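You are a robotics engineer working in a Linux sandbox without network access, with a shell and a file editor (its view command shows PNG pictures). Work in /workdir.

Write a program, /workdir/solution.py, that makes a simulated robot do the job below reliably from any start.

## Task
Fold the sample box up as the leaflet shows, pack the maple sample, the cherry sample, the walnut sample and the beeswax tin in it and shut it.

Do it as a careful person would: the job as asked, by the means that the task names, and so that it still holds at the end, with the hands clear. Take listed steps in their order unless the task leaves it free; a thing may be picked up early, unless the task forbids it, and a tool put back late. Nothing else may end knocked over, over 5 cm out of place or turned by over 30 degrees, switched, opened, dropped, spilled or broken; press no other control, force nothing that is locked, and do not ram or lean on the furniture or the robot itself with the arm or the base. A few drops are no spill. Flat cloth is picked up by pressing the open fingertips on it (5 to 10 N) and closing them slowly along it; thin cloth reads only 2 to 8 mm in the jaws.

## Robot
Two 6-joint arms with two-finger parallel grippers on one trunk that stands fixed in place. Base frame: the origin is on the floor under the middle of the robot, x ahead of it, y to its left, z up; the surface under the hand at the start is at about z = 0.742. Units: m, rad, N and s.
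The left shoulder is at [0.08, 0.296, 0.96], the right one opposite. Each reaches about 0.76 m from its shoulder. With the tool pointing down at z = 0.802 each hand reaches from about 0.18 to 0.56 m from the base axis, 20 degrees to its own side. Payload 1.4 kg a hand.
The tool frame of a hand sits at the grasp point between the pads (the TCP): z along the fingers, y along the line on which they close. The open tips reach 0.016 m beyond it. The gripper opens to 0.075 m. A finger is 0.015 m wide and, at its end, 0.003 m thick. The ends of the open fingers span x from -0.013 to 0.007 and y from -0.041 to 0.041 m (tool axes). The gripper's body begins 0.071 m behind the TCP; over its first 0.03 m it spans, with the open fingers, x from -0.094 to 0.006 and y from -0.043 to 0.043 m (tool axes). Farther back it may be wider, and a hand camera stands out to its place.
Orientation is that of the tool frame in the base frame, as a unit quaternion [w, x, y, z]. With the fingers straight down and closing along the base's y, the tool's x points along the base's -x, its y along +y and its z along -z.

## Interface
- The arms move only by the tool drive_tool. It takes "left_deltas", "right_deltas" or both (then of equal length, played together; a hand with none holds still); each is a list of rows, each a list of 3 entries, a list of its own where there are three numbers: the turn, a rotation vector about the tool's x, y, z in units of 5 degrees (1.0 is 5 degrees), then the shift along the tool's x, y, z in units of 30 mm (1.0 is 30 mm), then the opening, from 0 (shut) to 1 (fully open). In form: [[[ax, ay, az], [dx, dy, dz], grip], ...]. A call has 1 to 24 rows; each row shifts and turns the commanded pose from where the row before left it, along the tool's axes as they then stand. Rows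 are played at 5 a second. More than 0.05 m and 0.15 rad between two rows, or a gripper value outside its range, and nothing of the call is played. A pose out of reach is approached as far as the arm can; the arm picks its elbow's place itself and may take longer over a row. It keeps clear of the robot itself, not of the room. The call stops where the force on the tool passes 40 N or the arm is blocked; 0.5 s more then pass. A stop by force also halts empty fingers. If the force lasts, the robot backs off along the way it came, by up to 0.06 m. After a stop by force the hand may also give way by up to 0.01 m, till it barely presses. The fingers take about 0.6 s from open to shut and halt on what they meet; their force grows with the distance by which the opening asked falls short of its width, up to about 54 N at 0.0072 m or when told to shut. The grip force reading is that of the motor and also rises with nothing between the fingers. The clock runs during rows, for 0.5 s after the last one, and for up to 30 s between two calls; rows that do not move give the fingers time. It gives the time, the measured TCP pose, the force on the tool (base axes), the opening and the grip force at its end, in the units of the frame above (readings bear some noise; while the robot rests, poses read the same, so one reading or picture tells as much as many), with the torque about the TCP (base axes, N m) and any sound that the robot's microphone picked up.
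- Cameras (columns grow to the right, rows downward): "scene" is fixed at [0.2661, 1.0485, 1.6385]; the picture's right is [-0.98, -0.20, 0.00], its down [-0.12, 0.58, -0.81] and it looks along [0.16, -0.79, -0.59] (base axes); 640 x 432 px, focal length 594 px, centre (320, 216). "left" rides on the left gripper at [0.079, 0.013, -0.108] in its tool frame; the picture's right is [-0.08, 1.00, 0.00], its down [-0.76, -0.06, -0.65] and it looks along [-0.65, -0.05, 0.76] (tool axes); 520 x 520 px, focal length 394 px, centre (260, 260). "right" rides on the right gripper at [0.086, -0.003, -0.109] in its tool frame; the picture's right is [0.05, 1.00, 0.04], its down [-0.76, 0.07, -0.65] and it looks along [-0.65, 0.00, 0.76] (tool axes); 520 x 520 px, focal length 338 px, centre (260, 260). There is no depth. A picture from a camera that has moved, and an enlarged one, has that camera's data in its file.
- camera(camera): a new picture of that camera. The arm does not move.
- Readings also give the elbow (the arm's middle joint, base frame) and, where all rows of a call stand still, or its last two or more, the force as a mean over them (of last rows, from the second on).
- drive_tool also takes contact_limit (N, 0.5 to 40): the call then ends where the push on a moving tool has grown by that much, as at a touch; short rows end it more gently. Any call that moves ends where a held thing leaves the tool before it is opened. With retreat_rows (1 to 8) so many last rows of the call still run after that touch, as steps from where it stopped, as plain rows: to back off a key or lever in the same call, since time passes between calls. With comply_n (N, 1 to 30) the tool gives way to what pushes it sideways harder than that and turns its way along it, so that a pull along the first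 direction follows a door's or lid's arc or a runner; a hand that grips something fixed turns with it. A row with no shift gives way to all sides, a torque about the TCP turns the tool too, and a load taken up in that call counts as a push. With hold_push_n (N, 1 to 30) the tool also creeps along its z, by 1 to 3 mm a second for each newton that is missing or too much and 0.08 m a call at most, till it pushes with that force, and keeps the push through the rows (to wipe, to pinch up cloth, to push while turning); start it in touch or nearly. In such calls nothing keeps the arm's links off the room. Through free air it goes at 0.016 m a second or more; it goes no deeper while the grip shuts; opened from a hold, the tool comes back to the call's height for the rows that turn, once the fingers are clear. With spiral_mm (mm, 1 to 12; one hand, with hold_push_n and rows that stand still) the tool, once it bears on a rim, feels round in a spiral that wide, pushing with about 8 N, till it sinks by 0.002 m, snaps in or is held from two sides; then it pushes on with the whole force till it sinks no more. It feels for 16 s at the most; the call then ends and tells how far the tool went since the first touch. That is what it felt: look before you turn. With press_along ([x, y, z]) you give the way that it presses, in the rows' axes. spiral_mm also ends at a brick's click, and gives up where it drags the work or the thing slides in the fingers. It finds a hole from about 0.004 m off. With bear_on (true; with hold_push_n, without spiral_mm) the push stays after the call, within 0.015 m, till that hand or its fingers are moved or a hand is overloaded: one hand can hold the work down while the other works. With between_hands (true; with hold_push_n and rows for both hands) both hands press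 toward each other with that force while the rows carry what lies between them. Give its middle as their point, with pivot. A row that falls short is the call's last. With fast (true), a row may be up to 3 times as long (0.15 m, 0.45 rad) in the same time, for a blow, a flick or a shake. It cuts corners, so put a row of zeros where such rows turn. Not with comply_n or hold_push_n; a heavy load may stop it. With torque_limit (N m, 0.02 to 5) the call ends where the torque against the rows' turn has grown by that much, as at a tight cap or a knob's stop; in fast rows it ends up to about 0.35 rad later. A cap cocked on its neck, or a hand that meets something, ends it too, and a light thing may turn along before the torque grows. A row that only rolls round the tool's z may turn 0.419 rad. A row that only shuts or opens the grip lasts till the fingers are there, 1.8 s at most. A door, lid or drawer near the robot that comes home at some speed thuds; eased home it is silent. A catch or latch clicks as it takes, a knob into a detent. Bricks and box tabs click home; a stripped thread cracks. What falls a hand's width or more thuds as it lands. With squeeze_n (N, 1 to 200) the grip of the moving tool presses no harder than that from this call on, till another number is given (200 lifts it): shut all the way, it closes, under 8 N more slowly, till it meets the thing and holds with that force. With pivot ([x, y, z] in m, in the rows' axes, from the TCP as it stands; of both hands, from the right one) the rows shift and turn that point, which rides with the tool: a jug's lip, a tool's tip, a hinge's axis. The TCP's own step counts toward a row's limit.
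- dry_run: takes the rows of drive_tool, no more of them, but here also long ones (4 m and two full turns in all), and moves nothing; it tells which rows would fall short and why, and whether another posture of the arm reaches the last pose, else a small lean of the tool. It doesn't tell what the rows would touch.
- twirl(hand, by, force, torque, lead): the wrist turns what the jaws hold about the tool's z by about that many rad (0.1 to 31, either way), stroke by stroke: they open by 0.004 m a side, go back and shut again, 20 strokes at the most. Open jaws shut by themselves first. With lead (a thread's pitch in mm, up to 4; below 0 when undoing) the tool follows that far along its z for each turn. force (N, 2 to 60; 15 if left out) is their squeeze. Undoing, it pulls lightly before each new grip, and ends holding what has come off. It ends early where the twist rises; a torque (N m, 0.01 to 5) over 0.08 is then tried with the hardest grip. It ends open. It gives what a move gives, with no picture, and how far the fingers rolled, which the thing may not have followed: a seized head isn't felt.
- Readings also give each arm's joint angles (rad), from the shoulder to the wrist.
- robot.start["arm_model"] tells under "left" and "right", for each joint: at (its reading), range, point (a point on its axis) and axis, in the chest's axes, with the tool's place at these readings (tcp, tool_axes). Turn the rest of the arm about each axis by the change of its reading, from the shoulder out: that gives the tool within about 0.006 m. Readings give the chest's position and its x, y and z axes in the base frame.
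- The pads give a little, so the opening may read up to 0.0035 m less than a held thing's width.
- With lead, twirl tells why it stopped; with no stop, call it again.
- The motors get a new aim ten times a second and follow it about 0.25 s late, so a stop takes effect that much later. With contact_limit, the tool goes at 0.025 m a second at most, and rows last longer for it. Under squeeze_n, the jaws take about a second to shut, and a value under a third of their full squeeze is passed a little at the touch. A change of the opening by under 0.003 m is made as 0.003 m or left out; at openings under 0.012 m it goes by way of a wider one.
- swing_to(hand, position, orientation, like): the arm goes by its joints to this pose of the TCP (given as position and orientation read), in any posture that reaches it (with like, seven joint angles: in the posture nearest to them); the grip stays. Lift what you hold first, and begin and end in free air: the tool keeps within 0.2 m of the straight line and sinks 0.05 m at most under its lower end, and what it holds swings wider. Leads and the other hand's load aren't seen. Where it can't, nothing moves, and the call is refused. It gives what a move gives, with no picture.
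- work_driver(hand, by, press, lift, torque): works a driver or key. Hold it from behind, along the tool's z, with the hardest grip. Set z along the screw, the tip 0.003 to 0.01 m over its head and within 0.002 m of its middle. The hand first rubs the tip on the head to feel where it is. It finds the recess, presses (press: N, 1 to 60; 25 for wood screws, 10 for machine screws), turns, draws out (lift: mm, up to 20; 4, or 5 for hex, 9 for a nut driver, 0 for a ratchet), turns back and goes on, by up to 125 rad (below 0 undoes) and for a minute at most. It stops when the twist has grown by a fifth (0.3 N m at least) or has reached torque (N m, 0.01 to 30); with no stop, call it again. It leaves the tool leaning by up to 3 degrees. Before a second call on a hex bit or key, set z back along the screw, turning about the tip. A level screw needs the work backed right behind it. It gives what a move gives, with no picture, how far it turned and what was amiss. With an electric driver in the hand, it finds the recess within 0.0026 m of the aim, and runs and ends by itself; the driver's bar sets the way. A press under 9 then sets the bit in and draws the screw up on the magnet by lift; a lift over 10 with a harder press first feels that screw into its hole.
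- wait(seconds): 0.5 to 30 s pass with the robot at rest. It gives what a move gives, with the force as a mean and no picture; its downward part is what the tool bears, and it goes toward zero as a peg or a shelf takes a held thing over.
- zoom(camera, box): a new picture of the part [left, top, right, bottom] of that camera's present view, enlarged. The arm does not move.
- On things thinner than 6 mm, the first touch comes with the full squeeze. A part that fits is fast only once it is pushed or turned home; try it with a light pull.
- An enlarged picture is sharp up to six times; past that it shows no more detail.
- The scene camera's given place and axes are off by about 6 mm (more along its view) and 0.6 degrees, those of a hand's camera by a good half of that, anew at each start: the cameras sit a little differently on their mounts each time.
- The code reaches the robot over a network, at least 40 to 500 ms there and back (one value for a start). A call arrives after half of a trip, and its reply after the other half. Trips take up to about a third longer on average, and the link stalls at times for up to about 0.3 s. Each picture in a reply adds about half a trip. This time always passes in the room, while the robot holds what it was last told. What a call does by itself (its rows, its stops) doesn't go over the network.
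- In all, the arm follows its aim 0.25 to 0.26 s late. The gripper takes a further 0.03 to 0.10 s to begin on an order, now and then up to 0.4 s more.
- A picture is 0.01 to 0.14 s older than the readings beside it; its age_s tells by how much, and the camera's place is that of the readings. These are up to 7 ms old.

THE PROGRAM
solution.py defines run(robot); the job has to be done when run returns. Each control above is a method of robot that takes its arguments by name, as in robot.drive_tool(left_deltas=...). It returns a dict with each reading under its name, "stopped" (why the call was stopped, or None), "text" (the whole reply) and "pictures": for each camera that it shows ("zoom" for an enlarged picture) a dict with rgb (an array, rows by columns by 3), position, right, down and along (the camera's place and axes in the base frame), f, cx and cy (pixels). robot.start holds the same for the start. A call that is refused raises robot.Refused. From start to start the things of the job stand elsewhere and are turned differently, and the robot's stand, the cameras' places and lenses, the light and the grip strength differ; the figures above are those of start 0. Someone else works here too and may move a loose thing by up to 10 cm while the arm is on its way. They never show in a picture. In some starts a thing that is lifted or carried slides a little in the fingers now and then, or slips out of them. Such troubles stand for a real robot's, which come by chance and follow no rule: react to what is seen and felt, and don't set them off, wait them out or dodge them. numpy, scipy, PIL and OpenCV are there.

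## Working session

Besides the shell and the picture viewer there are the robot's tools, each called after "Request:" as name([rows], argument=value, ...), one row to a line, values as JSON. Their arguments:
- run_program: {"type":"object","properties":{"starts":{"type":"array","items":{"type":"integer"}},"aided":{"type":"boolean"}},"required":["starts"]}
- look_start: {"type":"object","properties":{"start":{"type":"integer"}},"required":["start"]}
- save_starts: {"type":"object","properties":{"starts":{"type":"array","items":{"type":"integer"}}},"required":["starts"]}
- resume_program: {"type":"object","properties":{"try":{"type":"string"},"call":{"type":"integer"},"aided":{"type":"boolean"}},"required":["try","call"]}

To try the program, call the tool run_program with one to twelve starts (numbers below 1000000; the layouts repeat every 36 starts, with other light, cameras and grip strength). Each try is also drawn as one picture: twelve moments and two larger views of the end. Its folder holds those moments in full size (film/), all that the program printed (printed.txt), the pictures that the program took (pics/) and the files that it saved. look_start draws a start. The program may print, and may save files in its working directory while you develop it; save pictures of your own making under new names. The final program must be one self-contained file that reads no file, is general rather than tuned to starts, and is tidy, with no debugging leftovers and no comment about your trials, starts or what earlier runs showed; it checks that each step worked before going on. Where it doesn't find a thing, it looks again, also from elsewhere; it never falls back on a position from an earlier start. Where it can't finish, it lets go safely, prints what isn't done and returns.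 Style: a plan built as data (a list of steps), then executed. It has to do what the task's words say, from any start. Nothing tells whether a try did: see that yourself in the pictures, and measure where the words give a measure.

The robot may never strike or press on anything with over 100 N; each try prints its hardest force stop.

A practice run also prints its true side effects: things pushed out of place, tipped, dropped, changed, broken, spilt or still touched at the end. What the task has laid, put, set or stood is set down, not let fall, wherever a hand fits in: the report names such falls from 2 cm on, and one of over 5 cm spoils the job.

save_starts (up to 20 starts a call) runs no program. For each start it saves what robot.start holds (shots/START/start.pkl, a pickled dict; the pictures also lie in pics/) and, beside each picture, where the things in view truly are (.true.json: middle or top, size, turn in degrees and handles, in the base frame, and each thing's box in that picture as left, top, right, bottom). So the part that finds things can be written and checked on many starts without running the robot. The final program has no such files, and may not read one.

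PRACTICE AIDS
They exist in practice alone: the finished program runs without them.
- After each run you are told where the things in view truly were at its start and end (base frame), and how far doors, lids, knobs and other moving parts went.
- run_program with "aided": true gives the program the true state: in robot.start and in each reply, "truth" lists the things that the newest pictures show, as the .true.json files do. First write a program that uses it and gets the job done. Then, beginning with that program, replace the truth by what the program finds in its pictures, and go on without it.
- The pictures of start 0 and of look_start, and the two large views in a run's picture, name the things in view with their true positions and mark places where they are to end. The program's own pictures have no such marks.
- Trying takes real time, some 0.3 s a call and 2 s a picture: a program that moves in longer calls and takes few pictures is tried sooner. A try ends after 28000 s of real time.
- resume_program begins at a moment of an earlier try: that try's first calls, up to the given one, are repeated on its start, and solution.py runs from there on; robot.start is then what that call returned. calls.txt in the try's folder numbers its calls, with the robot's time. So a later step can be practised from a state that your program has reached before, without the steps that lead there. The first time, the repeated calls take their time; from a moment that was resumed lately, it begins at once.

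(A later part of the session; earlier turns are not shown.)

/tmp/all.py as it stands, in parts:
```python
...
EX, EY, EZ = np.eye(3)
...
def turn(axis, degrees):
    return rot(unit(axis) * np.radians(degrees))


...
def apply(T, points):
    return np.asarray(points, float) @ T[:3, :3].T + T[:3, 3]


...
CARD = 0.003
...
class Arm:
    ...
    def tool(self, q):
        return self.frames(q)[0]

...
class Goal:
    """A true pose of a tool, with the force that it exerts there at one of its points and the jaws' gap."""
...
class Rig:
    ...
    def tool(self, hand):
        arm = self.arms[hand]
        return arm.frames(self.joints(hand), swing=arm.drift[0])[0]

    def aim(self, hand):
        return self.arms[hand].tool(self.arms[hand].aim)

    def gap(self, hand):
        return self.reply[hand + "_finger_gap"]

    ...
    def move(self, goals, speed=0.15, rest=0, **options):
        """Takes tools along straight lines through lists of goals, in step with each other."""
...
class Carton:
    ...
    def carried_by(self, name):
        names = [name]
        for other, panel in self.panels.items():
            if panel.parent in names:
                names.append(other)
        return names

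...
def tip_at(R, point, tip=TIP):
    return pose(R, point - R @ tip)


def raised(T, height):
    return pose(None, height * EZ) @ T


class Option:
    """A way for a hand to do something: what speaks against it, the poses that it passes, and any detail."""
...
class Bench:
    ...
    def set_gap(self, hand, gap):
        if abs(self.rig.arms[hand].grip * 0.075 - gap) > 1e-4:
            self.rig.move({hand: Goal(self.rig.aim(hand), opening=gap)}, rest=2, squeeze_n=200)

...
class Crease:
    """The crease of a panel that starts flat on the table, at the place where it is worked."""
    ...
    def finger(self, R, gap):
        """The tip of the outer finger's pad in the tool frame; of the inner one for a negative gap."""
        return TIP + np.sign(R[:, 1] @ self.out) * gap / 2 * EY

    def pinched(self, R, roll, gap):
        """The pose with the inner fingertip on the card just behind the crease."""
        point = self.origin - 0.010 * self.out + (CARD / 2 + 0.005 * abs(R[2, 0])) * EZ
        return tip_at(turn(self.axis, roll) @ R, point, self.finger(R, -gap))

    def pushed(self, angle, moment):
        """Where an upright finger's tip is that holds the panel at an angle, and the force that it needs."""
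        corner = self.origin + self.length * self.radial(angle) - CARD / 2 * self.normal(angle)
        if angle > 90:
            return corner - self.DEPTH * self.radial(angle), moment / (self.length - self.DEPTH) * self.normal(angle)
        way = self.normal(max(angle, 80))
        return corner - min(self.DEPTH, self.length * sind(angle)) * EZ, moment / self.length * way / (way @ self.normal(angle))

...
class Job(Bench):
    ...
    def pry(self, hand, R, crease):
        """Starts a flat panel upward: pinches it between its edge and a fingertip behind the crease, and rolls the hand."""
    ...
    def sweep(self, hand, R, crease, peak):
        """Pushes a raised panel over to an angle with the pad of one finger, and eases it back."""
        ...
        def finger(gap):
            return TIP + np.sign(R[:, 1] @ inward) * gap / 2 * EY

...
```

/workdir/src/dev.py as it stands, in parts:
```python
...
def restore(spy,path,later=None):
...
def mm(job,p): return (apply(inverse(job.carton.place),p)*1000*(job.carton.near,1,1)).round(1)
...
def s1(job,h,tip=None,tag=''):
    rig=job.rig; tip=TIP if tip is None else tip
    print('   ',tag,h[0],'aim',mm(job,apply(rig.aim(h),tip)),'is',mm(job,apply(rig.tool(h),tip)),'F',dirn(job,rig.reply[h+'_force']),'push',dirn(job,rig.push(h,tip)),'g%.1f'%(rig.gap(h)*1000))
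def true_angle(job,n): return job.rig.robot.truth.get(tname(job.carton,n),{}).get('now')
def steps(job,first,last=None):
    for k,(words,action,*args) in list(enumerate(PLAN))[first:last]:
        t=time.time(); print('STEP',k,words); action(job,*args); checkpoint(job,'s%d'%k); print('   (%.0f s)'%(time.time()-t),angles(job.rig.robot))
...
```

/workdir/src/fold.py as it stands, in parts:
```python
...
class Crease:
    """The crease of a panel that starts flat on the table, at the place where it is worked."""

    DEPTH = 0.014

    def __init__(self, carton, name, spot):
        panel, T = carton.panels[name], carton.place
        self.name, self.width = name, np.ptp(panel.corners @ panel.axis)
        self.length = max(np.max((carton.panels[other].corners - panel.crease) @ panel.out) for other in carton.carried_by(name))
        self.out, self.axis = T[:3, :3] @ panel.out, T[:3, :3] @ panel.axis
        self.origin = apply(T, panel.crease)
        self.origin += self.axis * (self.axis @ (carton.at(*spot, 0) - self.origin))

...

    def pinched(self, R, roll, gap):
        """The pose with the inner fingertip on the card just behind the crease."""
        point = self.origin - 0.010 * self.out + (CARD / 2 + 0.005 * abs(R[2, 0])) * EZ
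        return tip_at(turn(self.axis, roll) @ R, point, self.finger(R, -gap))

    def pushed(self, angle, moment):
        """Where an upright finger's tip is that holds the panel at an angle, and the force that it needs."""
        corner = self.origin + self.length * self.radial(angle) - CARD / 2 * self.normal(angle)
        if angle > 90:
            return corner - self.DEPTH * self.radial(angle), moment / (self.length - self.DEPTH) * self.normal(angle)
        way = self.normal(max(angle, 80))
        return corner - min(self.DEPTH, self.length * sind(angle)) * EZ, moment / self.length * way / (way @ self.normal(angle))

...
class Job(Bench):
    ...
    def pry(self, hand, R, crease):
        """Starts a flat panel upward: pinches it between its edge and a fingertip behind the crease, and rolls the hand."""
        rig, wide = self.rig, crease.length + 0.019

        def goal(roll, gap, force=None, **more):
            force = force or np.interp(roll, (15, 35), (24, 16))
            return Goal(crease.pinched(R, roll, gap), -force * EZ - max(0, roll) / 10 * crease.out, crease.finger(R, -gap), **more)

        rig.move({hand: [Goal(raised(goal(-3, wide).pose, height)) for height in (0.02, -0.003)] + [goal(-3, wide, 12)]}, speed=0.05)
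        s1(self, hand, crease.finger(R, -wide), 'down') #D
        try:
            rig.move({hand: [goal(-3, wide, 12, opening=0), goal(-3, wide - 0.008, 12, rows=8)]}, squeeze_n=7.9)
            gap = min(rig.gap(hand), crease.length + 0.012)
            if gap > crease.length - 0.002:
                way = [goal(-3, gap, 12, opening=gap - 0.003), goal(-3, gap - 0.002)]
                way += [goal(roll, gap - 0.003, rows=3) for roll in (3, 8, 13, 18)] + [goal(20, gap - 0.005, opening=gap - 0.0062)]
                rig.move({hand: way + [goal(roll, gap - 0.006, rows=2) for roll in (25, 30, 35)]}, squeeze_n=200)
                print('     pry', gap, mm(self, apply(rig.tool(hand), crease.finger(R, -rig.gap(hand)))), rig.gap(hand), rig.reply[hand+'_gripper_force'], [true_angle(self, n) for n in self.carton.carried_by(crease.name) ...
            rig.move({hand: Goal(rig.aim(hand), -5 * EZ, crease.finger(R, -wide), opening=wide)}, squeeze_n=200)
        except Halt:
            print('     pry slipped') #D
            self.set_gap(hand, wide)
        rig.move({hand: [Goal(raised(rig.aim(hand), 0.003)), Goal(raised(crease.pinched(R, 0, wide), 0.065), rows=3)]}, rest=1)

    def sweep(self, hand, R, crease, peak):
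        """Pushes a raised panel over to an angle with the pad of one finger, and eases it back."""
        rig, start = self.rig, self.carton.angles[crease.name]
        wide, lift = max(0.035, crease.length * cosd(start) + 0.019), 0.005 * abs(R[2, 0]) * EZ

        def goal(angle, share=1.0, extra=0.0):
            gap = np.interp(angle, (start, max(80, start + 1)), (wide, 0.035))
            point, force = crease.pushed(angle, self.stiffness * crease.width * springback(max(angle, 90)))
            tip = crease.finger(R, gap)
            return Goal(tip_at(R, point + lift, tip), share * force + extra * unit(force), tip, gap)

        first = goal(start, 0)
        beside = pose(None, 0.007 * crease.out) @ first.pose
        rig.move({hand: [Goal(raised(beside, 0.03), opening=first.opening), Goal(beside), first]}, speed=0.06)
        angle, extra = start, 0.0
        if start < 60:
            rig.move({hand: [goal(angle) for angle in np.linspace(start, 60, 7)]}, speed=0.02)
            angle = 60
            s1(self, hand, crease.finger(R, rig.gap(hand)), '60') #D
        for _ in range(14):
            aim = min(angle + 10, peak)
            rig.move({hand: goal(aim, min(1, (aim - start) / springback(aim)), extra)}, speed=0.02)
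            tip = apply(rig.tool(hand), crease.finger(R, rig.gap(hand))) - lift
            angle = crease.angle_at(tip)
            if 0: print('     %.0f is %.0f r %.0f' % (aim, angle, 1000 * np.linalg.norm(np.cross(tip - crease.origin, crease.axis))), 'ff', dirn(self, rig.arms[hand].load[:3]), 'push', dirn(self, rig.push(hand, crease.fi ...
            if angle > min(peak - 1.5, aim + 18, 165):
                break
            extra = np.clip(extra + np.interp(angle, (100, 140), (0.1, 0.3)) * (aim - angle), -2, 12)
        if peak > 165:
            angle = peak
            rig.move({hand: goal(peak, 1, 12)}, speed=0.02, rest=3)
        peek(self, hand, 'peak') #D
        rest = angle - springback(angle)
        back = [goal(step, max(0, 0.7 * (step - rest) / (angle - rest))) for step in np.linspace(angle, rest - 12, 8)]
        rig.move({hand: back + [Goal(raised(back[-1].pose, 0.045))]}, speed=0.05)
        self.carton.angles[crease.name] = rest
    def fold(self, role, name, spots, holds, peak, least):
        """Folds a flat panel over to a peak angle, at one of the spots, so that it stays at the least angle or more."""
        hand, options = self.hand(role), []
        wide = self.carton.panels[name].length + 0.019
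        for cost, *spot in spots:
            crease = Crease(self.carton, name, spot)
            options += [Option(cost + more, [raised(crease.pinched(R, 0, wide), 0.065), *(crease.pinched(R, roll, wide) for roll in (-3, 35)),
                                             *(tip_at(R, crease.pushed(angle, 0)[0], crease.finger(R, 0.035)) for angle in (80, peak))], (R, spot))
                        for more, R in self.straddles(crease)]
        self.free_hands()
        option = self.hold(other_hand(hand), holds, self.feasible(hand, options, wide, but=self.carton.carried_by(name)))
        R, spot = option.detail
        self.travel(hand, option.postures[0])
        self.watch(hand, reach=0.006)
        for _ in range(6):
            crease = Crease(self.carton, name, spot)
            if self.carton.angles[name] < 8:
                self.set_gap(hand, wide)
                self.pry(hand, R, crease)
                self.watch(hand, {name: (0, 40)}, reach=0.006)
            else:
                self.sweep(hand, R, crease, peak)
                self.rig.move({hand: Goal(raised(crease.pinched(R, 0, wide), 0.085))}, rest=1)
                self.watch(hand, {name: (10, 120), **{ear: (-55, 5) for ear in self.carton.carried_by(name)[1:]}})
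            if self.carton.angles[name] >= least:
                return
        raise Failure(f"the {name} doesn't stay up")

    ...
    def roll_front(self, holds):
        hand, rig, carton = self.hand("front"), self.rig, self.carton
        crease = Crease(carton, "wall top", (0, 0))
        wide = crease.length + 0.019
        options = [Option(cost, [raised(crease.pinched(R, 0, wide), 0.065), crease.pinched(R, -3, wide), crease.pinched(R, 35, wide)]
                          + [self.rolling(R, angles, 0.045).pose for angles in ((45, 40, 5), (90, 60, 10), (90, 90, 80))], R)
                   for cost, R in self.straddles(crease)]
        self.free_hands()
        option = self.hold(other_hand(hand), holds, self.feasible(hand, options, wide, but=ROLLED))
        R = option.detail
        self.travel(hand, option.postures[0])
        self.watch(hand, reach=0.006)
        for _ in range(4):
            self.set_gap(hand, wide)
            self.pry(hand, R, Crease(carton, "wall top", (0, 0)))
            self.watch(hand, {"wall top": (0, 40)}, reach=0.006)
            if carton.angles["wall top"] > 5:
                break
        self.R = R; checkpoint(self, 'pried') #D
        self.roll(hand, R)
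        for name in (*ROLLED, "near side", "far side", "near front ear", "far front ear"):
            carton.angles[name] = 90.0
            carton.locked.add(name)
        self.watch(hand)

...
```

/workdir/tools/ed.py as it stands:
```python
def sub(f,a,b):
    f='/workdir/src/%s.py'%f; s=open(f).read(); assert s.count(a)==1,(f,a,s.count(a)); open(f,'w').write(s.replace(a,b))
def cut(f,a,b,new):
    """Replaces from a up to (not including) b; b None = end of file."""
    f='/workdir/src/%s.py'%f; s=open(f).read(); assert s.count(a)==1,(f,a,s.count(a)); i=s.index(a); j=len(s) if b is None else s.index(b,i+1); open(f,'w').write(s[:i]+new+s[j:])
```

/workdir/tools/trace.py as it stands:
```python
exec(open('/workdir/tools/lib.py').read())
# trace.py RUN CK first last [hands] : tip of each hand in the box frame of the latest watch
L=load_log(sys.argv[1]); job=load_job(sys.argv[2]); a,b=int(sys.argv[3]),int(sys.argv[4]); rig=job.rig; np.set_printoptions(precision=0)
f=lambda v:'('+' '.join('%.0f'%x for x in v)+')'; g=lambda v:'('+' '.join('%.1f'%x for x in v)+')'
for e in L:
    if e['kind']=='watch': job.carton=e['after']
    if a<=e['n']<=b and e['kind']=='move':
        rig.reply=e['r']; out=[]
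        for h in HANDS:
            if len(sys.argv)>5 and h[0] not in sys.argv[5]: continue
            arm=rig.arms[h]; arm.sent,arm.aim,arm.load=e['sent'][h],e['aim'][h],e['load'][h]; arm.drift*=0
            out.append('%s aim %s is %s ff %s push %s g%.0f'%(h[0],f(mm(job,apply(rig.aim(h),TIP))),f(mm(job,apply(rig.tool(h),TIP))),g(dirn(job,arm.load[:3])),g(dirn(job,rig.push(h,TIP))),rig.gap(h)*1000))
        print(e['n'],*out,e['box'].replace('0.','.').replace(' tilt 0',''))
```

```bash
cd /workdir && python3 tools/trace.py 079 076/s3 166 222 r | cut -c1-200
```

```text
166 r aim (208 -266 239) is (209 -267 239) ff (-0.0 0.0 0.0) push (-0.1 0.1 -0.8) g0  box [.41, -.071, .746] 2.0
167 r aim (122 -68 67) is (122 -69 68) ff (-0.0 0.0 0.0) push (-0.2 1.7 -2.8) g0  box [.41, -.071, .746] 2.0
170 r aim (122 -67 67) is (124 -67 67) ff (-0.0 0.0 0.0) push (-0.2 1.1 -1.7) g70  box [.41, -.071, .746] 2.0
171 r aim (122 -68 0) is (126 -70 -2) ff (-0.0 0.0 -12.0) push (2.1 -1.4 -7.8) g70  box [.41, -.071, .746] 2.0
172 r aim (118 -68 1) is (124 -71 -1) ff (-0.0 0.0 -12.0) push (0.8 0.6 -11.3) g46 ls=2.1 box [.41, -.071, .746] 2.0
173 r aim (118 -68 1) is (133 -70 1) ff (-0.0 0.0 -5.0) push (-1.5 1.8 -9.3) g69  box [.41, -.071, .746] 2.0
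174 r aim (122 -68 67) is (123 -69 68) ff (-0.0 0.0 0.0) push (0.0 -0.4 1.0) g70  box [.41, -.071, .746] 2.0
177 r aim (122 -68 0) is (126 -70 -2) ff (-0.0 0.0 -12.0) push (1.9 -1.0 -8.7) g70  box [.41, -.071, .746] 2.0
178 r aim (118 -68 1) is (125 -71 -1) ff (-0.0 0.0 -12.0) push (1.2 -0.0 -10.7) g45  box [.41, -.071, .746] 2.0
179 r aim (118 -68 1) is (134 -70 1) ff (-0.0 0.0 -5.0) push (-1.3 1.5 -9.5) g70  box [.41, -.071, .746] 2.0
180 r aim (122 -68 67) is (123 -69 68) ff (-0.0 0.0 0.0) push (-0.3 0.1 0.2) g70  box [.41, -.071, .746] 2.0
183 r aim (122 -68 0) is (126 -70 -2) ff (-0.0 0.0 -12.0) push (1.9 -1.0 -8.7) g70  box [.41, -.071, .746] 2.0
184 r aim (118 -68 1) is (125 -71 -1) ff (-0.0 0.0 -12.0) push (1.1 0.2 -10.6) g45  box [.41, -.071, .746] 2.0
185 r aim (118 -68 1) is (135 -70 1) ff (-0.0 0.0 -5.0) push (-1.5 1.8 -9.0) g70  box [.41, -.071, .746] 2.0
186 r aim (122 -68 67) is (122 -69 69) ff (-0.0 0.0 0.0) push (-0.1 0.3 -0.2) g70  box [.41, -.071, .746] 2.0
189 r aim (122 -68 0) is (126 -71 -2) ff (-0.0 0.0 -12.0) push (1.9 -0.5 -9.6) g70  box [.41, -.071, .746] 2.0
190 r aim (118 -68 1) is (123 -72 -1) ff (-0.0 0.0 -12.0) push (1.2 0.4 -11.1) g48  box [.41, -.071, .746] 2.0
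191 r aim (118 -68 1) is (132 -71 0) ff (-0.0 0.0 -5.0) push (-0.9 1.5 -8.6) g70  box [.41, -.071, .746] 2.0
192 r aim (122 -68 67) is (124 -68 67) ff (-0.0 0.0 0.0) push (0.3 -1.0 2.8) g70  box [.41, -.071, .746] 2.0
195 r aim (122 -68 0) is (125 -71 -2) ff (-0.0 0.0 -12.0) push (1.9 -0.9 -9.0) g70  box [.41, -.071, .746] 2.0
196 r aim (118 -68 1) is (123 -72 -1) ff (-0.0 0.0 -12.0) push (1.4 0.2 -10.5) g49  box [.41, -.071, .746] 2.0
197 r aim (104 -68 15) is (114 -71 16) ff (-3.5 -0.0 -16.0) push (-3.6 -0.2 -13.9) g41 ls=4.9 box [.41, -.071, .746] 3.0
198 r aim (104 -68 15) is (120 -71 24) ff (-0.0 0.0 -5.0) push (-1.2 0.6 -6.3) g69 ls=15.5 box [.41, -.071, .746] 3.0
199 r aim (122 -68 67) is (122 -68 67) ff (-0.0 0.0 0.0) push (-0.3 0.1 -0.4) g70 ls=15.5 box [.41, -.071, .746] 3.0
202 r aim (112 -68 -1) is (119 -69 2) ff (-0.0 0.0 0.0) push (-1.1 1.5 -4.3) g69 ls=15.5 box [.41, -.071, .746] 3.0
203 r aim (101 -68 30) is (102 -70 29) ff (-3.7 0.0 0.6) push (-3.2 -1.3 3.7) g45 ls=47.4 box [.413, -.07, .746] 4.0
204 r aim (95 -68 34) is (100 -70 33) ff (-3.5 0.0 0.6) push (-3.5 -0.9 2.7) g39 ls=55.3 box [.413, -.07, .746] 4.0
205 r aim (92 -68 36) is (96 -70 36) ff (-3.9 0.0 0.7) push (-4.0 -0.3 1.1) g37 ls=61.1 box [.413, -.07, .746] 4.0
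206 r aim (89 -68 37) is (85 -70 41) ff (-4.3 -0.0 0.7) push (-4.3 1.3 -2.0) g37 ls=74.8 box [.413, -.07, .746] 4.0
207 r aim (78 -68 38) is (65 -69 43) ff (-5.6 -0.0 -0.3) push (-4.1 0.6 -1.7) g37 ls=100 box [.414, -.07, .746] 4.0
208 r aim (62 -68 34) is (52 -69 37) ff (-3.8 -0.0 -2.2) push (-2.8 0.5 -3.0) g36 ls=119.9 box [.414, -.07, .746] 4.0
209 r aim (52 -68 26) is (43 -70 31) ff (-3.3 0.0 -3.8) push (-2.7 0.8 -5.0) g36 ls=135.2 box [.414, -.07, .746] 4.0
210 r aim (47 -68 19) is (41 -68 27) ff (-2.6 -0.0 -5.0) push (-3.3 1.7 -9.4) g36 lbe=-11.4 lfe=-11.4 ls=14.4 box [.414, -.07, .746] 4.0
211 r aim (46 -68 17) is (39 -69 26) ff (-3.0 -0.0 -7.0) push (-3.9 2.2 -12.3) g36 lbe=-17 lfe=-17 ls=142.7 box [.414, -.07, .746] 4.0
212 r aim (46 -68 17) is (38 -70 24) ff (-3.8 -0.0 -8.9) push (-5.0 2.3 -13.9) g37 lbe=-21.7 lfe=-21.8 ls=144.5 box [.414, -.07, .746] 4.0
213 r aim (46 -68 17) is (37 -70 23) ff (-4.4 -0.0 -10.4) push (-5.3 1.8 -14.3) g37 lbe=-28 lfe=-28 ls=147.2 box [.414, -.07, .746] 4.0
214 r aim (46 -68 17) is (36 -70 22) ff (-4.7 -0.0 -11.1) push (-5.5 1.6 -14.5) g37 lbe=-32.3 lfe=-32.4 ls=148.1 box [.414, -.07, .746] 4.0
215 r aim (46 -68 17) is (36 -70 22) ff (-4.9 0.0 -11.6) push (-5.6 1.4 -14.7) g37 lbe=-37.1 lfe=-37.1 ls=149.2 box [.414, -.07, .746] 4.0
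217 r aim (94 -68 80) is (95 -68 78) ff (-0.0 0.0 0.0) push (0.5 -1.3 2.5) g39 lbe=-17.2 lfe=-16.5 ls=87.1 box [.414, -.07, .746] 4.0
218 r aim (122 -68 87) is (123 -69 86) ff (-0.0 0.0 0.0) push (0.0 0.0 -0.4) g39 lbe=-17.2 lfe=-16.5 ls=87.1 box [.414, -.07, .746] 4.0
221 r aim (126 -66 87) is (128 -67 86) ff (-0.0 0.0 0.0) push (0.0 0.0 -0.4) g39 lbe=-17.2 lfe=-16.5 ls=87.1 box [.413, -.07, .746] 4.0
222 r aim (220 -260 239) is (223 -261 240) ff (-0.0 0.0 0.0) push (-0.2 -0.3 -0.4) g39 lbe=-17.2 lfe=-16.5 ls=87.1 box [.413, -.07, .746] 4.0
```

```bash
cd /workdir && python3 tools/trace.py 079 079/s7 322 352 r | cut -c1-170; grep -n "work\|hold" runs/079*/printed.txt | head -20 | cut -c1-200
```

```text
322 r aim (65 -76 75) is (66 -80 76) ff (-0.0 0.0 0.0) push (0.0 0.1 0.7) g30 lbe=-17.1 lfe=88.2 ls=79.3 rfe=81.6 rs=87.3 box [.394, -.072, .746] -3.0
323 r aim (-0 -159 68) is (-1 -164 68) ff (-0.0 0.0 0.0) push (0.2 -0.0 0.5) g30 lbe=-17.1 lfe=88.2 ls=79.3 rfe=81.6 rs=87.3 box [.394, -.072, .746] -3.0
326 r aim (2 -159 68) is (1 -164 68) ff (-0.0 0.0 0.0) push (0.1 0.1 0.2) g73 lbe=-17.1 lfe=88.2 ls=79.3 rfe=81.6 rs=87.3 box [.394, -.072, .746] -3.0
327 r aim (0 -159 1) is (2 -165 1) ff (-0.0 0.0 -12.0) push (0.2 -1.3 -12.0) g73 lbe=-17.1 lfe=88.2 ls=79.3 rfe=81.6 rs=87.3 box [.394, -.072, .746] -3.0
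328 r aim (0 -155 2) is (3 -162 1) ff (-0.0 0.0 -12.0) push (0.3 -1.1 -12.2) g45 lbe=-17.1 lfe=88.2 ls=79.3 rfe=81.6 rs=87.3 box [.394, -.072, .746] -3.0
329 r aim (0 -155 2) is (3 -174 4) ff (-0.0 0.0 -5.0) push (-0.5 2.5 -8.2) g74 lbe=-17.1 lfe=88.2 ls=79.3 rfe=81.6 rs=87.3 box [.394, -.072, .746] -3.0
330 r aim (0 -159 68) is (1 -163 68) ff (-0.0 0.0 0.0) push (0.8 -0.1 2.1) g74 lbe=-17.1 lfe=88.2 ls=79.3 rfe=81.6 rs=87.3 box [.394, -.072, .746] -3.0
333 r aim (0 -159 1) is (2 -165 1) ff (-0.0 0.0 -12.0) push (0.3 -1.4 -11.9) g74 lbe=-17.1 lfe=88.2 ls=79.3 rfe=81.6 rs=87.3 box [.394, -.072, .746] -3.0
334 r aim (0 -155 2) is (3 -164 1) ff (-0.0 0.0 -12.0) push (0.0 -0.8 -12.8) g44 iw=1.8 lbe=-17.1 lfe=88.2 ls=79.3 rfe=81.6 rs=87.3 box [.394, -.072, .746] -3.0
335 r aim (0 -155 2) is (3 -175 4) ff (-0.0 0.0 -5.0) push (-0.6 2.7 -8.5) g73 lbe=-17.1 lfe=88.2 ls=79.3 rfe=81.6 rs=87.3 box [.394, -.072, .746] -3.0
336 r aim (0 -159 68) is (0 -162 68) ff (-0.0 0.0 0.0) push (0.6 -0.0 1.6) g74 lbe=-17.1 lfe=88.2 ls=79.3 rfe=81.6 rs=87.3 box [.394, -.072, .746] -3.0
339 r aim (0 -159 1) is (0 -164 1) ff (-0.0 0.0 -12.0) push (0.5 -1.5 -11.3) g74 lbe=-17.1 lfe=88.2 ls=79.3 rfe=81.6 rs=87.3 box [.394, -.072, .746] -3.0
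340 r aim (0 -155 2) is (2 -166 2) ff (-0.0 0.0 -12.0) push (0.1 -0.6 -12.8) g40 iw=1.8 lbe=-17.1 lfe=88.2 ls=79.3 rfe=81.6 rs=87.3 box [.394, -.072, .746] -3.0
341 r aim (0 -155 2) is (5 -167 3) ff (-0.0 0.0 -5.0) push (-1.1 1.6 -8.7) g73 lbe=-17.1 lfe=88.2 ls=79.3 rfe=81.6 rs=87.3 box [.394, -.072, .746] -3.0
342 r aim (0 -159 68) is (1 -159 68) ff (-0.0 0.0 0.0) push (0.3 -0.2 1.2) g74 lbe=-17.1 lfe=88.2 ls=79.3 rfe=81.6 rs=87.3 box [.394, -.072, .746] -3.0
345 r aim (0 -159 1) is (2 -166 1) ff (-0.0 0.0 -12.0) push (0.2 -1.4 -12.0) g73 lbe=-17.1 lfe=88.2 ls=79.3 rfe=81.6 rs=87.3 box [.394, -.072, .746] -3.0
346 r aim (0 -155 2) is (2 -162 1) ff (-0.0 0.0 -12.0) push (0.2 -0.8 -12.3) g48 iw=1.6 lbe=-17.1 lfe=88.2 ls=79.3 rfe=81.6 rs=87.3 box [.394, -.072, .746] -3.0
347 r aim (0 -155 2) is (2 -171 3) ff (-0.0 0.0 -5.0) push (-0.4 2.0 -7.7) g73 lbe=-17.1 lfe=88.2 ls=79.3 rfe=81.6 rs=87.3 box [.394, -.072, .746] -3.0
348 r aim (0 -159 68) is (1 -161 67) ff (-0.0 0.0 0.0) push (0.9 -0.1 2.5) g73 lbe=-17.1 lfe=88.2 ls=79.3 rfe=81.6 rs=87.3 box [.394, -.072, .746] -3.0
351 r aim (0 -208 0) is (-0 -211 1) ff (-0.0 0.0 0.0) push (-0.2 0.3 -2.3) g12 lbe=-17.1 lfe=88.2 ls=79.3 rfe=81.6 rs=87.3 box [.394, -.072, .746] -3.0
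352 r aim (0 -91 75) is (-3 -129 74) ff (0.0 2.6 -1.5) push (0.4 -0.2 0.7) g35 lbe=-17.1 lfe=88.2 ls=79.3 rfe=81.6 rs=87.3 box [.394, -.072, .746] -3.0
2:   work cost 17 room 0.92 at (122 -68 0) lean 10 z (-5 17) q (19 7 137 34 79 107) q3>103 
3:   hold cost 22 room 1.00 at (-0 60 2) lean 10 z (4 -17) q (36 53 70 49 79 35) q3>66 apart 35 total 39
22:   work cost 28 room 0.92 at (-122 -68 0) lean 10 z (5 17) q (11 58 56 65 79 98) q3>54 
23:   hold cost 24 room 1.00 at (35 60 2) lean 10 z (-11 -13) q (40 37 99 29 87 81) q3>96 apart 33 total 52
42:   work cost 0 room 1.00 at (-110 -126 27) lean 2 z (-4 -0) q (18 45 74 59 90 -68) q3>74 
43:   hold cost 6 room 1.00 at (-0 160 2) lean 0 z (-0 0) q (28 43 88 45 88 38) q3>85 apart 45 total 6
51:   work cost 0 room 1.00 at (106 -108 27) lean 2 z (4 0) q (20 3 135 44 88 114) q3>109 
52:   hold cost 4 room 1.00 at (-0 160 2) lean 0 z (-0 0) q (33 45 84 47 88 -3) q3>80 apart 52 total 4
63:   work cost 21 room 0.80 at (0 -159 1) lean 20 z (-34 5) q (12 13 126 21 95 15) q3>111 
64:   hold cost 34 room 1.00 at (35 60 2) lean 20 z (-25 -23) q (41 30 116 10 86 81) q3>113 apart 42 total 55
```

```bash
cd /workdir && cat tools/ed.py; ls exp | tail -5; cat exp/$(ls -t exp | head -1); python3 - <<'E'
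exec(open('/workdir/tools/ed.py').read())
cut('fold','    def pinched(self, R, roll, gap):','    def pushed(self','''    def pinched(self, R, roll, gap):
        """The pose with the inner fingertip on the card just behind the crease."""
        point = self.origin - self.BEHIND * self.out + (CARD / 2 + 0.005 * abs(R[2, 0])) * EZ
        return tip_at(turn(self.axis, roll) @ R, point, self.finger(R, -gap))

    def edged(self, R, outside):
        """The pose with the outer fingertip on the table, that far from the flat panel's edge."""
        point = self.origin + (self.length + outside) * self.out + (0.005 * abs(R[2, 0]) - CARD / 2) * EZ
        return tip_at(turn(self.axis, -6) @ R, point, self.finger(R, self.span))

''')
sub('fold','    DEPTH = 0.014\n','    DEPTH, BEHIND = 0.014, 0.012\n')
sub('fold','''        self.out, self.axis = T[:3, :3] @ panel.out''','''        self.span = self.length + self.BEHIND
        self.out, self.axis = T[:3, :3] @ panel.out''')
cut('fold','        rig, wide = self.rig, crease.length + 0.019\n','    def sweep(self','''        rig, span, outer = self.rig, crease.span, crease.finger(R, crease.span)

        def goal(roll, closer, **more):
            force = np.interp(roll, (15, 35), (24, 16))
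            return Goal(crease.pinched(R, roll, span - closer), -force * EZ - 5 * crease.out, crease.finger(R, closer - span), **more)

        beside = crease.edged(R, 0.009)
        rig.move({hand: [Goal(raised(beside, 0.02), opening=span), Goal(beside), Goal(beside, -3.5 * EZ, outer)]}, speed=0.05)
        s1(self, hand, outer, 'down') #D
        rig.move({hand: Goal(crease.edged(R, 0), -3.5 * EZ - 7 * crease.out, outer, rows=6)}, speed=0.02, rest=1)
        s1(self, hand, outer, 'edge') #D
        try:
            way = [goal(-2, 0), goal(-2, 0.002, opening=span - 0.0035, rows=2)] + [goal(roll, 0.003, rows=3) for roll in (3, 8, 13, 18)]
            way += [goal(20, 0.005, opening=span - 0.007)] + [goal(roll, 0.006, rows=2) for roll in (25, 30, 35)]
            rig.move({hand: way})
            print('     pry', mm(self, apply(rig.tool(hand), crease.finger(R, -rig.gap(hand)))), rig.gap(hand), rig.reply[hand+'_gripper_force'], [true_angle(self, n) for n in self.carton.carried_by(crease.name)]) #D
            rig.move({hand: Goal(rig.aim(hand), -5 * EZ, crease.finger(R, -span), opening=span + 0.007)})
        except Halt:
            print('     pry slipped') #D
            self.set_gap(hand, span + 0.007)
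        rig.move({hand: [Goal(raised(rig.aim(hand), 0.003)), Goal(raised(crease.pinched(R, 0, span), 0.065), rows=3)]}, rest=1)

''')
sub('fold','''            tip = crease.finger(R, gap)
            return Goal(tip_at(R, point + lift, tip), share''','''            tip, force = crease.finger(R, gap), force * np.interp(angle, (10, 30, 60, 90), (2, 1.45, 1.15, 1))
            return Goal(tip_at(R, point + lift, tip), share''')
sub('fold','''            rig.move({hand: [goal(angle) for angle in np.linspace(start, 60, 7)]}, speed=0.02)''','''            rig.move({hand: [goal(angle) for angle in (start, *np.linspace(start, 60, 7))]}, speed=0.02)''')
sub('fold','''                self.set_gap(hand, wide)
                self.pry(hand, R, crease)''','''                self.pry(hand, R, crease)''')
sub('fold','''            self.set_gap(hand, wide)
            self.pry(hand, R, Crease''','''            self.pry(hand, R, Crease''')
sub('fold','''        wide = self.carton.panels[name].length + 0.019''','''        wide = self.carton.panels[name].length + Crease.BEHIND''')
sub('fold','''        wide = crease.length + 0.019
        options = [Option(cost, [raised''','''        wide = crease.span
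        options = [Option(cost, [raised''')
sub('fold','''np.interp(angle, (100, 140), (0.1, 0.3)) * (aim - angle), -2, 12)''','''np.interp(angle, (100, 140), (0.1, 0.4)) * (aim + 3 - angle), -2, 16)''')
E
cat > exp/b1.py <<'E'


def main(spy):
    job=restore(spy,'076/s3'); steps(job,4,6)
E
./mk b1
```

```text
def sub(f,a,b):
    f='/workdir/src/%s.py'%f; s=open(f).read(); assert s.count(a)==1,(f,a,s.count(a)); open(f,'w').write(s.replace(a,b))
def cut(f,a,b,new):
    """Replaces from a up to (not including) b; b None = end of file."""
    f='/workdir/src/%s.py'%f; s=open(f).read(); assert s.count(a)==1,(f,a,s.count(a)); i=s.index(a); j=len(s) if b is None else s.index(b,i+1); open(f,'w').write(s[:i]+new+s[j:])
e4.py
e5.py
e6.py
e7.py
e8.py
def main(spy):
    job=restore(spy,'076/s3'); steps(job,4,9)
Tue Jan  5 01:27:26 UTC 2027
```

Request:
resume_program(try="076_start39", call=164, aided=true)

```text
start 39: the program ran to its end; ended at 547 s after 60 calls; force stops 0; side effects: sample box is still touched; picture: runs/080_start39/film.png
truly, at the start (base frame, m): sample box middle [0.487, -0.193, 0.746], turned 19.0 degrees; maple sample middle [0.481, 0.333, 0.754], turned 123.0 degrees; sample box inside top [0.486, -0.191, 0.748], turned 19.0 degrees; cherry sample middle [0.578, 0.221, 0.754], turned -177.0 degrees; walnut sample middle [0.741, 0.145, 0.754], turned -32.0 degrees; beeswax tin middle [0.567, -0.548, 0.755], turned 15.0 degrees; sample box left side middle [0.371, -0.233, 0.746], turned to 0.0 degrees (shut 90.0, open 0.0); sample box left front ear middle [0.406, -0.335, 0.746], turned to -0.0 degrees (shut 90.0, open 0.0); sample box left back ear middle [0.336, -0.132, 0.746], turned to 0.0 degrees (shut 90.0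, open 0.0); sample box front wall middle [0.522, -0.295, 0.746], turned to -0.0 degrees (shut 90.0, open 0.0); sample box back wall middle [0.452, -0.092, 0.746], turned to -0.0 degrees (shut 90.0, open 0.0); sample box wall top middle [0.531, -0.322, 0.746], turned to -0.0 degrees (shut 90.0, open 0.0); sample box left lid wing middle [0.312, -0.029, 0.746], turned to 0.0 degrees (shut 90.0, open 0.0); sample box inner wall middle [0.54, -0.349, 0.746], turned to -0.0 degrees (shut 90.0, open 0.0); sample box lid middle [0.418, 0.005, 0.746], turned to 0.0 degrees (shut 90.0, open 0.0); sample box right side middle [0.602, -0.153, 0.746], turned to 0.0 degrees (shut 90.0, open 0.0)
truly, at the end (base frame, m): sample box middle [0.491, -0.017, 0.746], turned 40.0 degrees; maple sample middle [0.336, 0.431, 0.754], turned -180.0 degrees; cherry sample middle [0.346, 0.501, 0.754], turned 180.0 degrees; walnut sample middle [0.474, 0.433, 0.754], turned 1.0 degrees; beeswax tin middle [0.322, -0.375, 0.755], turned 16.0 degrees; sample box back wall middle [0.422, 0.065, 0.746], turned to 0.0 degrees (shut 90.0, open 0.0); sample box left side middle [0.411, -0.085, 0.771], turned to 70.7 degrees (shut 90.0, open 0.0); sample box left front ear middle [0.48, -0.167, 0.77], turned to -0.8 degrees (shut 90.0, open 0.0); sample box right side middle [0.585, 0.062, 0.746], turned to 0.1 degrees (shut 90.0, open 0.0); sample box left back ear middle [0.342, -0.004, 0.77], turned to -1.0 degrees (shut 90.0, open 0.0); sample box right back ear middle [0.516, 0.143, 0.746], turned to 0.0 degrees (shut 90.0, open 0.0); sample box front wall middle [0.561, -0.099, 0.746], turned to -0.0 degrees (shut 90.0, open 0.0); sample box lid middle [0.356, 0.143, 0.746], turned to -0.0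 degrees (shut 90.0, open 0.0); sample box wall top middle [0.579, -0.121, 0.746], turned to 0.0 degrees (shut 90.0, open 0.0); sample box right lid wing middle [0.439, 0.217, 0.746], turned to 0.0 degrees (shut 90.0, open 0.0); sample box right front ear middle [0.654, -0.02, 0.746], turned to 0.0 degrees (shut 90.0, open 0.0)
truly, parts that move: sample box left side turns from 90 (shut) to 0 (open) degrees: 0 at the start, 0 to 137.4 on the way, 70.7 at the end; sample box left front ear turns from 90 (shut) to 0 (open) degrees: -0 at the start, -4.8 to -0 on the way, -0.8 at the end; sample box left back ear turns from 90 (shut) to 0 (open) degrees: 0 at the start, -5.7 to 0 on the way, -1 at the end; sample box front wall turns from 90 (shut) to 0 (open) degrees: -0 at the start, -0 to -0 on the way, -0 at the end; sample box back wall turns from 90 (shut) to 0 (open) degrees: -0 at the start, -0 to -0 on the way, 0 at the end; sample box wall top turns from 90 (shut) to 0 (open) degrees: -0 at the start, -0 to -0 on the way, 0 at the end; sample box left lid wing turns from 90 (shut) to 0 (open) degrees: 0 at the start, 0 to 0 on the way, 0 at the end; sample box inner wall turns from 90 (shut) to 0 (open) degrees: -0 at the start, -0 to -0 on the way, -0 at the end
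n fold
    raise Failure(f"the {name} doesn't stay up")
sol.Failure: the near side doesn't stay up
```

```bash
cd /workdir && ./out 60 200
```

```text
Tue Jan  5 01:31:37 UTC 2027
/workdir/runs/080_start39
STEP 4 fold up the near side
   work cost 17 room 0.92 at (116 -68 1) lean 10 z (-5 17) q (18 8 136 34 79 107) q3>101 
   hold cost 22 room 1.00 at (-35 60 2) lean 10 z (-13 -12) q (36 53 70 43 88 39) q3>66 apart 42 total 39
  [169] watch  fit 336/342 moved [-0. -1.] 0.0 err [-6. -2.  3.] tilt 0
    down r aim [156.5 -68.   -0.6] is [160.8 -75.   -4.9] F [1.2 0.1 2.6] push [ 0.2  0.2 -0.6] g62.9
    edge r aim [147.5 -68.   -0.6] is [142.8 -73.   -3.1] F [ 8.9  0.6 -0.1] push [-5.7  0.5 -1.8] g63.4
     pry [ 82.  -75.1   0.1] 0.0552 0.0 [12.5, 0.0, 0.0]
  [177] watch ns=12(12.5)[26/26] fit 363/372 moved [ 1. -1.] 0.3 err [-5. -2.  3.] tilt 0
    60 r aim [122.9 -68.   30.3] is [ 83.7 -64.   39.2] F [-0.8  0.6 -0.3] push [-0.1  1.  -1.1] g44.2
  [181] peak: ls=13.6 box [0.448, -0.052, 0.746] 16.0 tilt 0
  [185] watch ns=77(13.6)[11/35] nfe=-28(-0.0)[0/18] nbe=-43(0.0)[7/21] fit 329/410 moved [1. 8.] 12.4 err [-42. -13.   3.] tilt 0
  [189] peak: ls=13.6 box [0.448, -0.052, 0.746] 16.0 tilt 0
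  [193] watch ns=17(13.6)[30/30] nfe=2(-0.0)[20/20] nbe=-0(0.0)[30/31] fit 386/394 moved [34. 12.] 0.7 err [-8. -1.  3.] tilt 0
    60 r aim [122.8 -68.1  30.3] is [ 84.7 -69.4  41.5] F [-2.   0.2 -0.6] push [-0.2  0.1  0. ] g44.4
  [197] peak: ls=13.3 box [0.465, -0.041, 0.746] 23.0 tilt 0
  [201] watch ns=15(13.3)[34/34] nfe=-1(-0.0)[21/21] nbe=0(0.0)[30/30] fit 420/423 moved [18. 10.] 7.6 err [-5. -1.  3.] tilt 0
    60 r aim [124.  -67.7  30.3] is [ 87.7 -74.7  40.5] F [-3.5 -1.7 -1.4] push [0.2 0.6 1.1] g46.8
  [205] peak: ls=16.4 box [0.484, -0.025, 0.746] 34.0 tilt 0
  [209] watch ns=19(16.4)[40/40] nfe=0(-0.0)[18/18] nbe=-1(-0.0)[28/28] fit 452/461 moved [19. 16.] 11.1 err [-6. -2.  3.] tilt 0
    60 r aim [123.3 -68.   30.3] is [114.9 -77.1  28.4] F [ 5.  -0.  -1.8] push [-2.6  0.9  2.3] g45.6
  [220] peak: lbe=-5.7 lfe=-4.8 ls=137.4 box [0.492, -0.017, 0.746] 40.0 tilt 0
  [224] watch ns=71(70.7)[42/49] nfe=-0(-0.8)[2/2] nbe=-1(-1.0)[9/17] fit 417/438 moved [7. 8.] 6.1 err [-6. -1.  3.] tilt 0
Traceback (most recent call last):
  File "solution.py", line 2139, in run
    try: main(spy)
         ~~~~^^^^^
  File "solution.py", line 2180, in main
    job=restore(spy,'076/s3'); steps(job,4,6)
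                               ~~~~~^^^^^^^^^
  File "solution.py", line 2173, in steps
    t=time.time(); print('STEP',k,words); action(job,*args); checkpoint(job,'s%d'%k); print('   (%.0f s)'%(time.time()-t),angles(job.rig.robot))
                                          ~~~~~~^^^^^^^^^^^
  File "solution.py", line 1764, in fold
    raise Failure(f"the {name} doesn't stay up")
sol.Failure: the near side doesn't stay up
```

```bash
cd /workdir && python3 tools/trace.py 080 076/s3 165 183 | cut -c1-260; grep -n "held\|stopp" runs/080*/printed.txt | head
```

```text
165 l aim (-35 60 30) is (-35 60 33) ff (-0.0 0.0 0.0) push (0.3 -0.2 -1.3) g0 r aim (208 -266 239) is (209 -267 239) ff (-0.0 0.0 0.0) push (-0.1 0.1 -0.8) g0  box [.41, -.071, .746] 2.0
166 l aim (-35 60 2) is (-28 63 -6) ff (-0.0 0.0 -25.0) push (0.5 0.3 -23.4) g0 r aim (208 -266 239) is (209 -266 239) ff (-0.0 0.0 0.0) push (-0.1 0.1 -0.8) g0  box [.41, -.071, .746] 2.0
167 l aim (-35 60 2) is (-28 64 -6) ff (-0.0 0.0 -25.0) push (0.5 0.3 -23.5) g0 r aim (116 -68 67) is (116 -68 68) ff (-0.0 0.0 0.0) push (-0.0 1.1 -1.7) g0  box [.41, -.071, .746] 2.0
170 l aim (-35 61 2) is (-28 65 -6) ff (-0.0 0.0 -25.0) push (0.5 0.3 -23.5) g0 r aim (125 -68 3) is (130 -74 -2) ff (-0.0 0.0 -3.5) push (-0.3 1.3 -3.7) g63  box [.41, -.071, .746] 2.0
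171 l aim (-35 61 2) is (-28 65 -6) ff (-0.0 0.0 -25.0) push (0.5 0.3 -23.4) g0 r aim (116 -68 3) is (111 -74 1) ff (-7.0 -0.0 -3.5) push (-5.9 0.3 -2.0) g63  box [.41, -.071, .746] 2.0
172 l aim (-35 61 2) is (-28 65 -6) ff (-0.0 0.0 -25.0) push (0.5 0.3 -23.4) g0 r aim (108 -68 19) is (108 -76 11) ff (-5.0 -0.0 -16.0) push (-2.9 1.6 -17.9) g57 ls=34.4 box [.41, -.071, .746] 3.0
173 l aim (-35 61 2) is (-28 65 -6) ff (-0.0 0.0 -25.0) push (0.5 0.3 -23.4) g0 r aim (108 -68 19) is (104 -75 16) ff (-5.0 -0.0 -16.0) push (-3.3 1.7 -14.7) g55 ls=12.5 box [.41, -.071, .746] 3.0
174 l aim (-35 61 2) is (-28 65 -6) ff (-0.0 0.0 -25.0) push (0.5 0.2 -23.4) g0 r aim (108 -68 19) is (113 -73 24) ff (-0.0 0.0 -5.0) push (0.3 1.8 -6.4) g70 ls=12.5 box [.41, -.071, .746] 3.0
175 l aim (-35 61 2) is (-28 65 -6) ff (-0.0 0.0 -25.0) push (0.5 0.2 -23.5) g0 r aim (116 -68 67) is (116 -67 67) ff (-0.0 0.0 0.0) push (-0.2 -0.2 0.1) g70 ls=12.5 box [.41, -.071, .746] 3.0
178 l aim (-34 61 2) is (-27 66 -6) ff (-0.0 0.0 -25.0) push (0.5 0.3 -23.4) g0 r aim (112 -68 -1) is (119 -68 2) ff (-0.0 0.0 0.0) push (-1.1 1.4 -4.2) g70 ls=12.5 box [.41, -.071, .746] 3.0
179 l aim (-34 61 2) is (-43 80 -6) ff (-0.0 0.0 -25.0) push (1.9 -1.7 -24.0) g0 r aim (101 -68 30) is (62 -65 42) ff (-4.2 -0.0 0.7) push (0.2 -0.1 0.7) g44 ls=13.6 box [.448, -.052, .746] 16.0
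180 l aim (-34 61 2) is (-43 80 -6) ff (-0.0 0.0 -25.0) push (1.9 -1.7 -24.0) g0 r aim (95 -68 34) is (59 -65 46) ff (-3.8 -0.0 0.7) push (-0.1 0.3 -0.5) g40 ls=13.6 box [.448, -.052, .746] 16.0
182 l aim (-34 61 2) is (-43 80 -6) ff (-0.0 0.0 -25.0) push (1.9 -1.7 -24.0) g0 r aim (106 -68 69) is (106 -68 69) ff (-0.0 0.0 0.0) push (0.0 -0.2 1.3) g51 ls=13.6 box [.448, -.052, .746] 16.0
183 l aim (-34 61 2) is (-43 80 -6) ff (-0.0 0.0 -25.0) push (1.9 -1.7 -24.0) g0 r aim (116 -68 87) is (114 -69 88) ff (-0.0 0.0 0.0) push (0.1 0.3 0.1) g51 ls=13.6 box [.448, -.052, .746] 16.0
```

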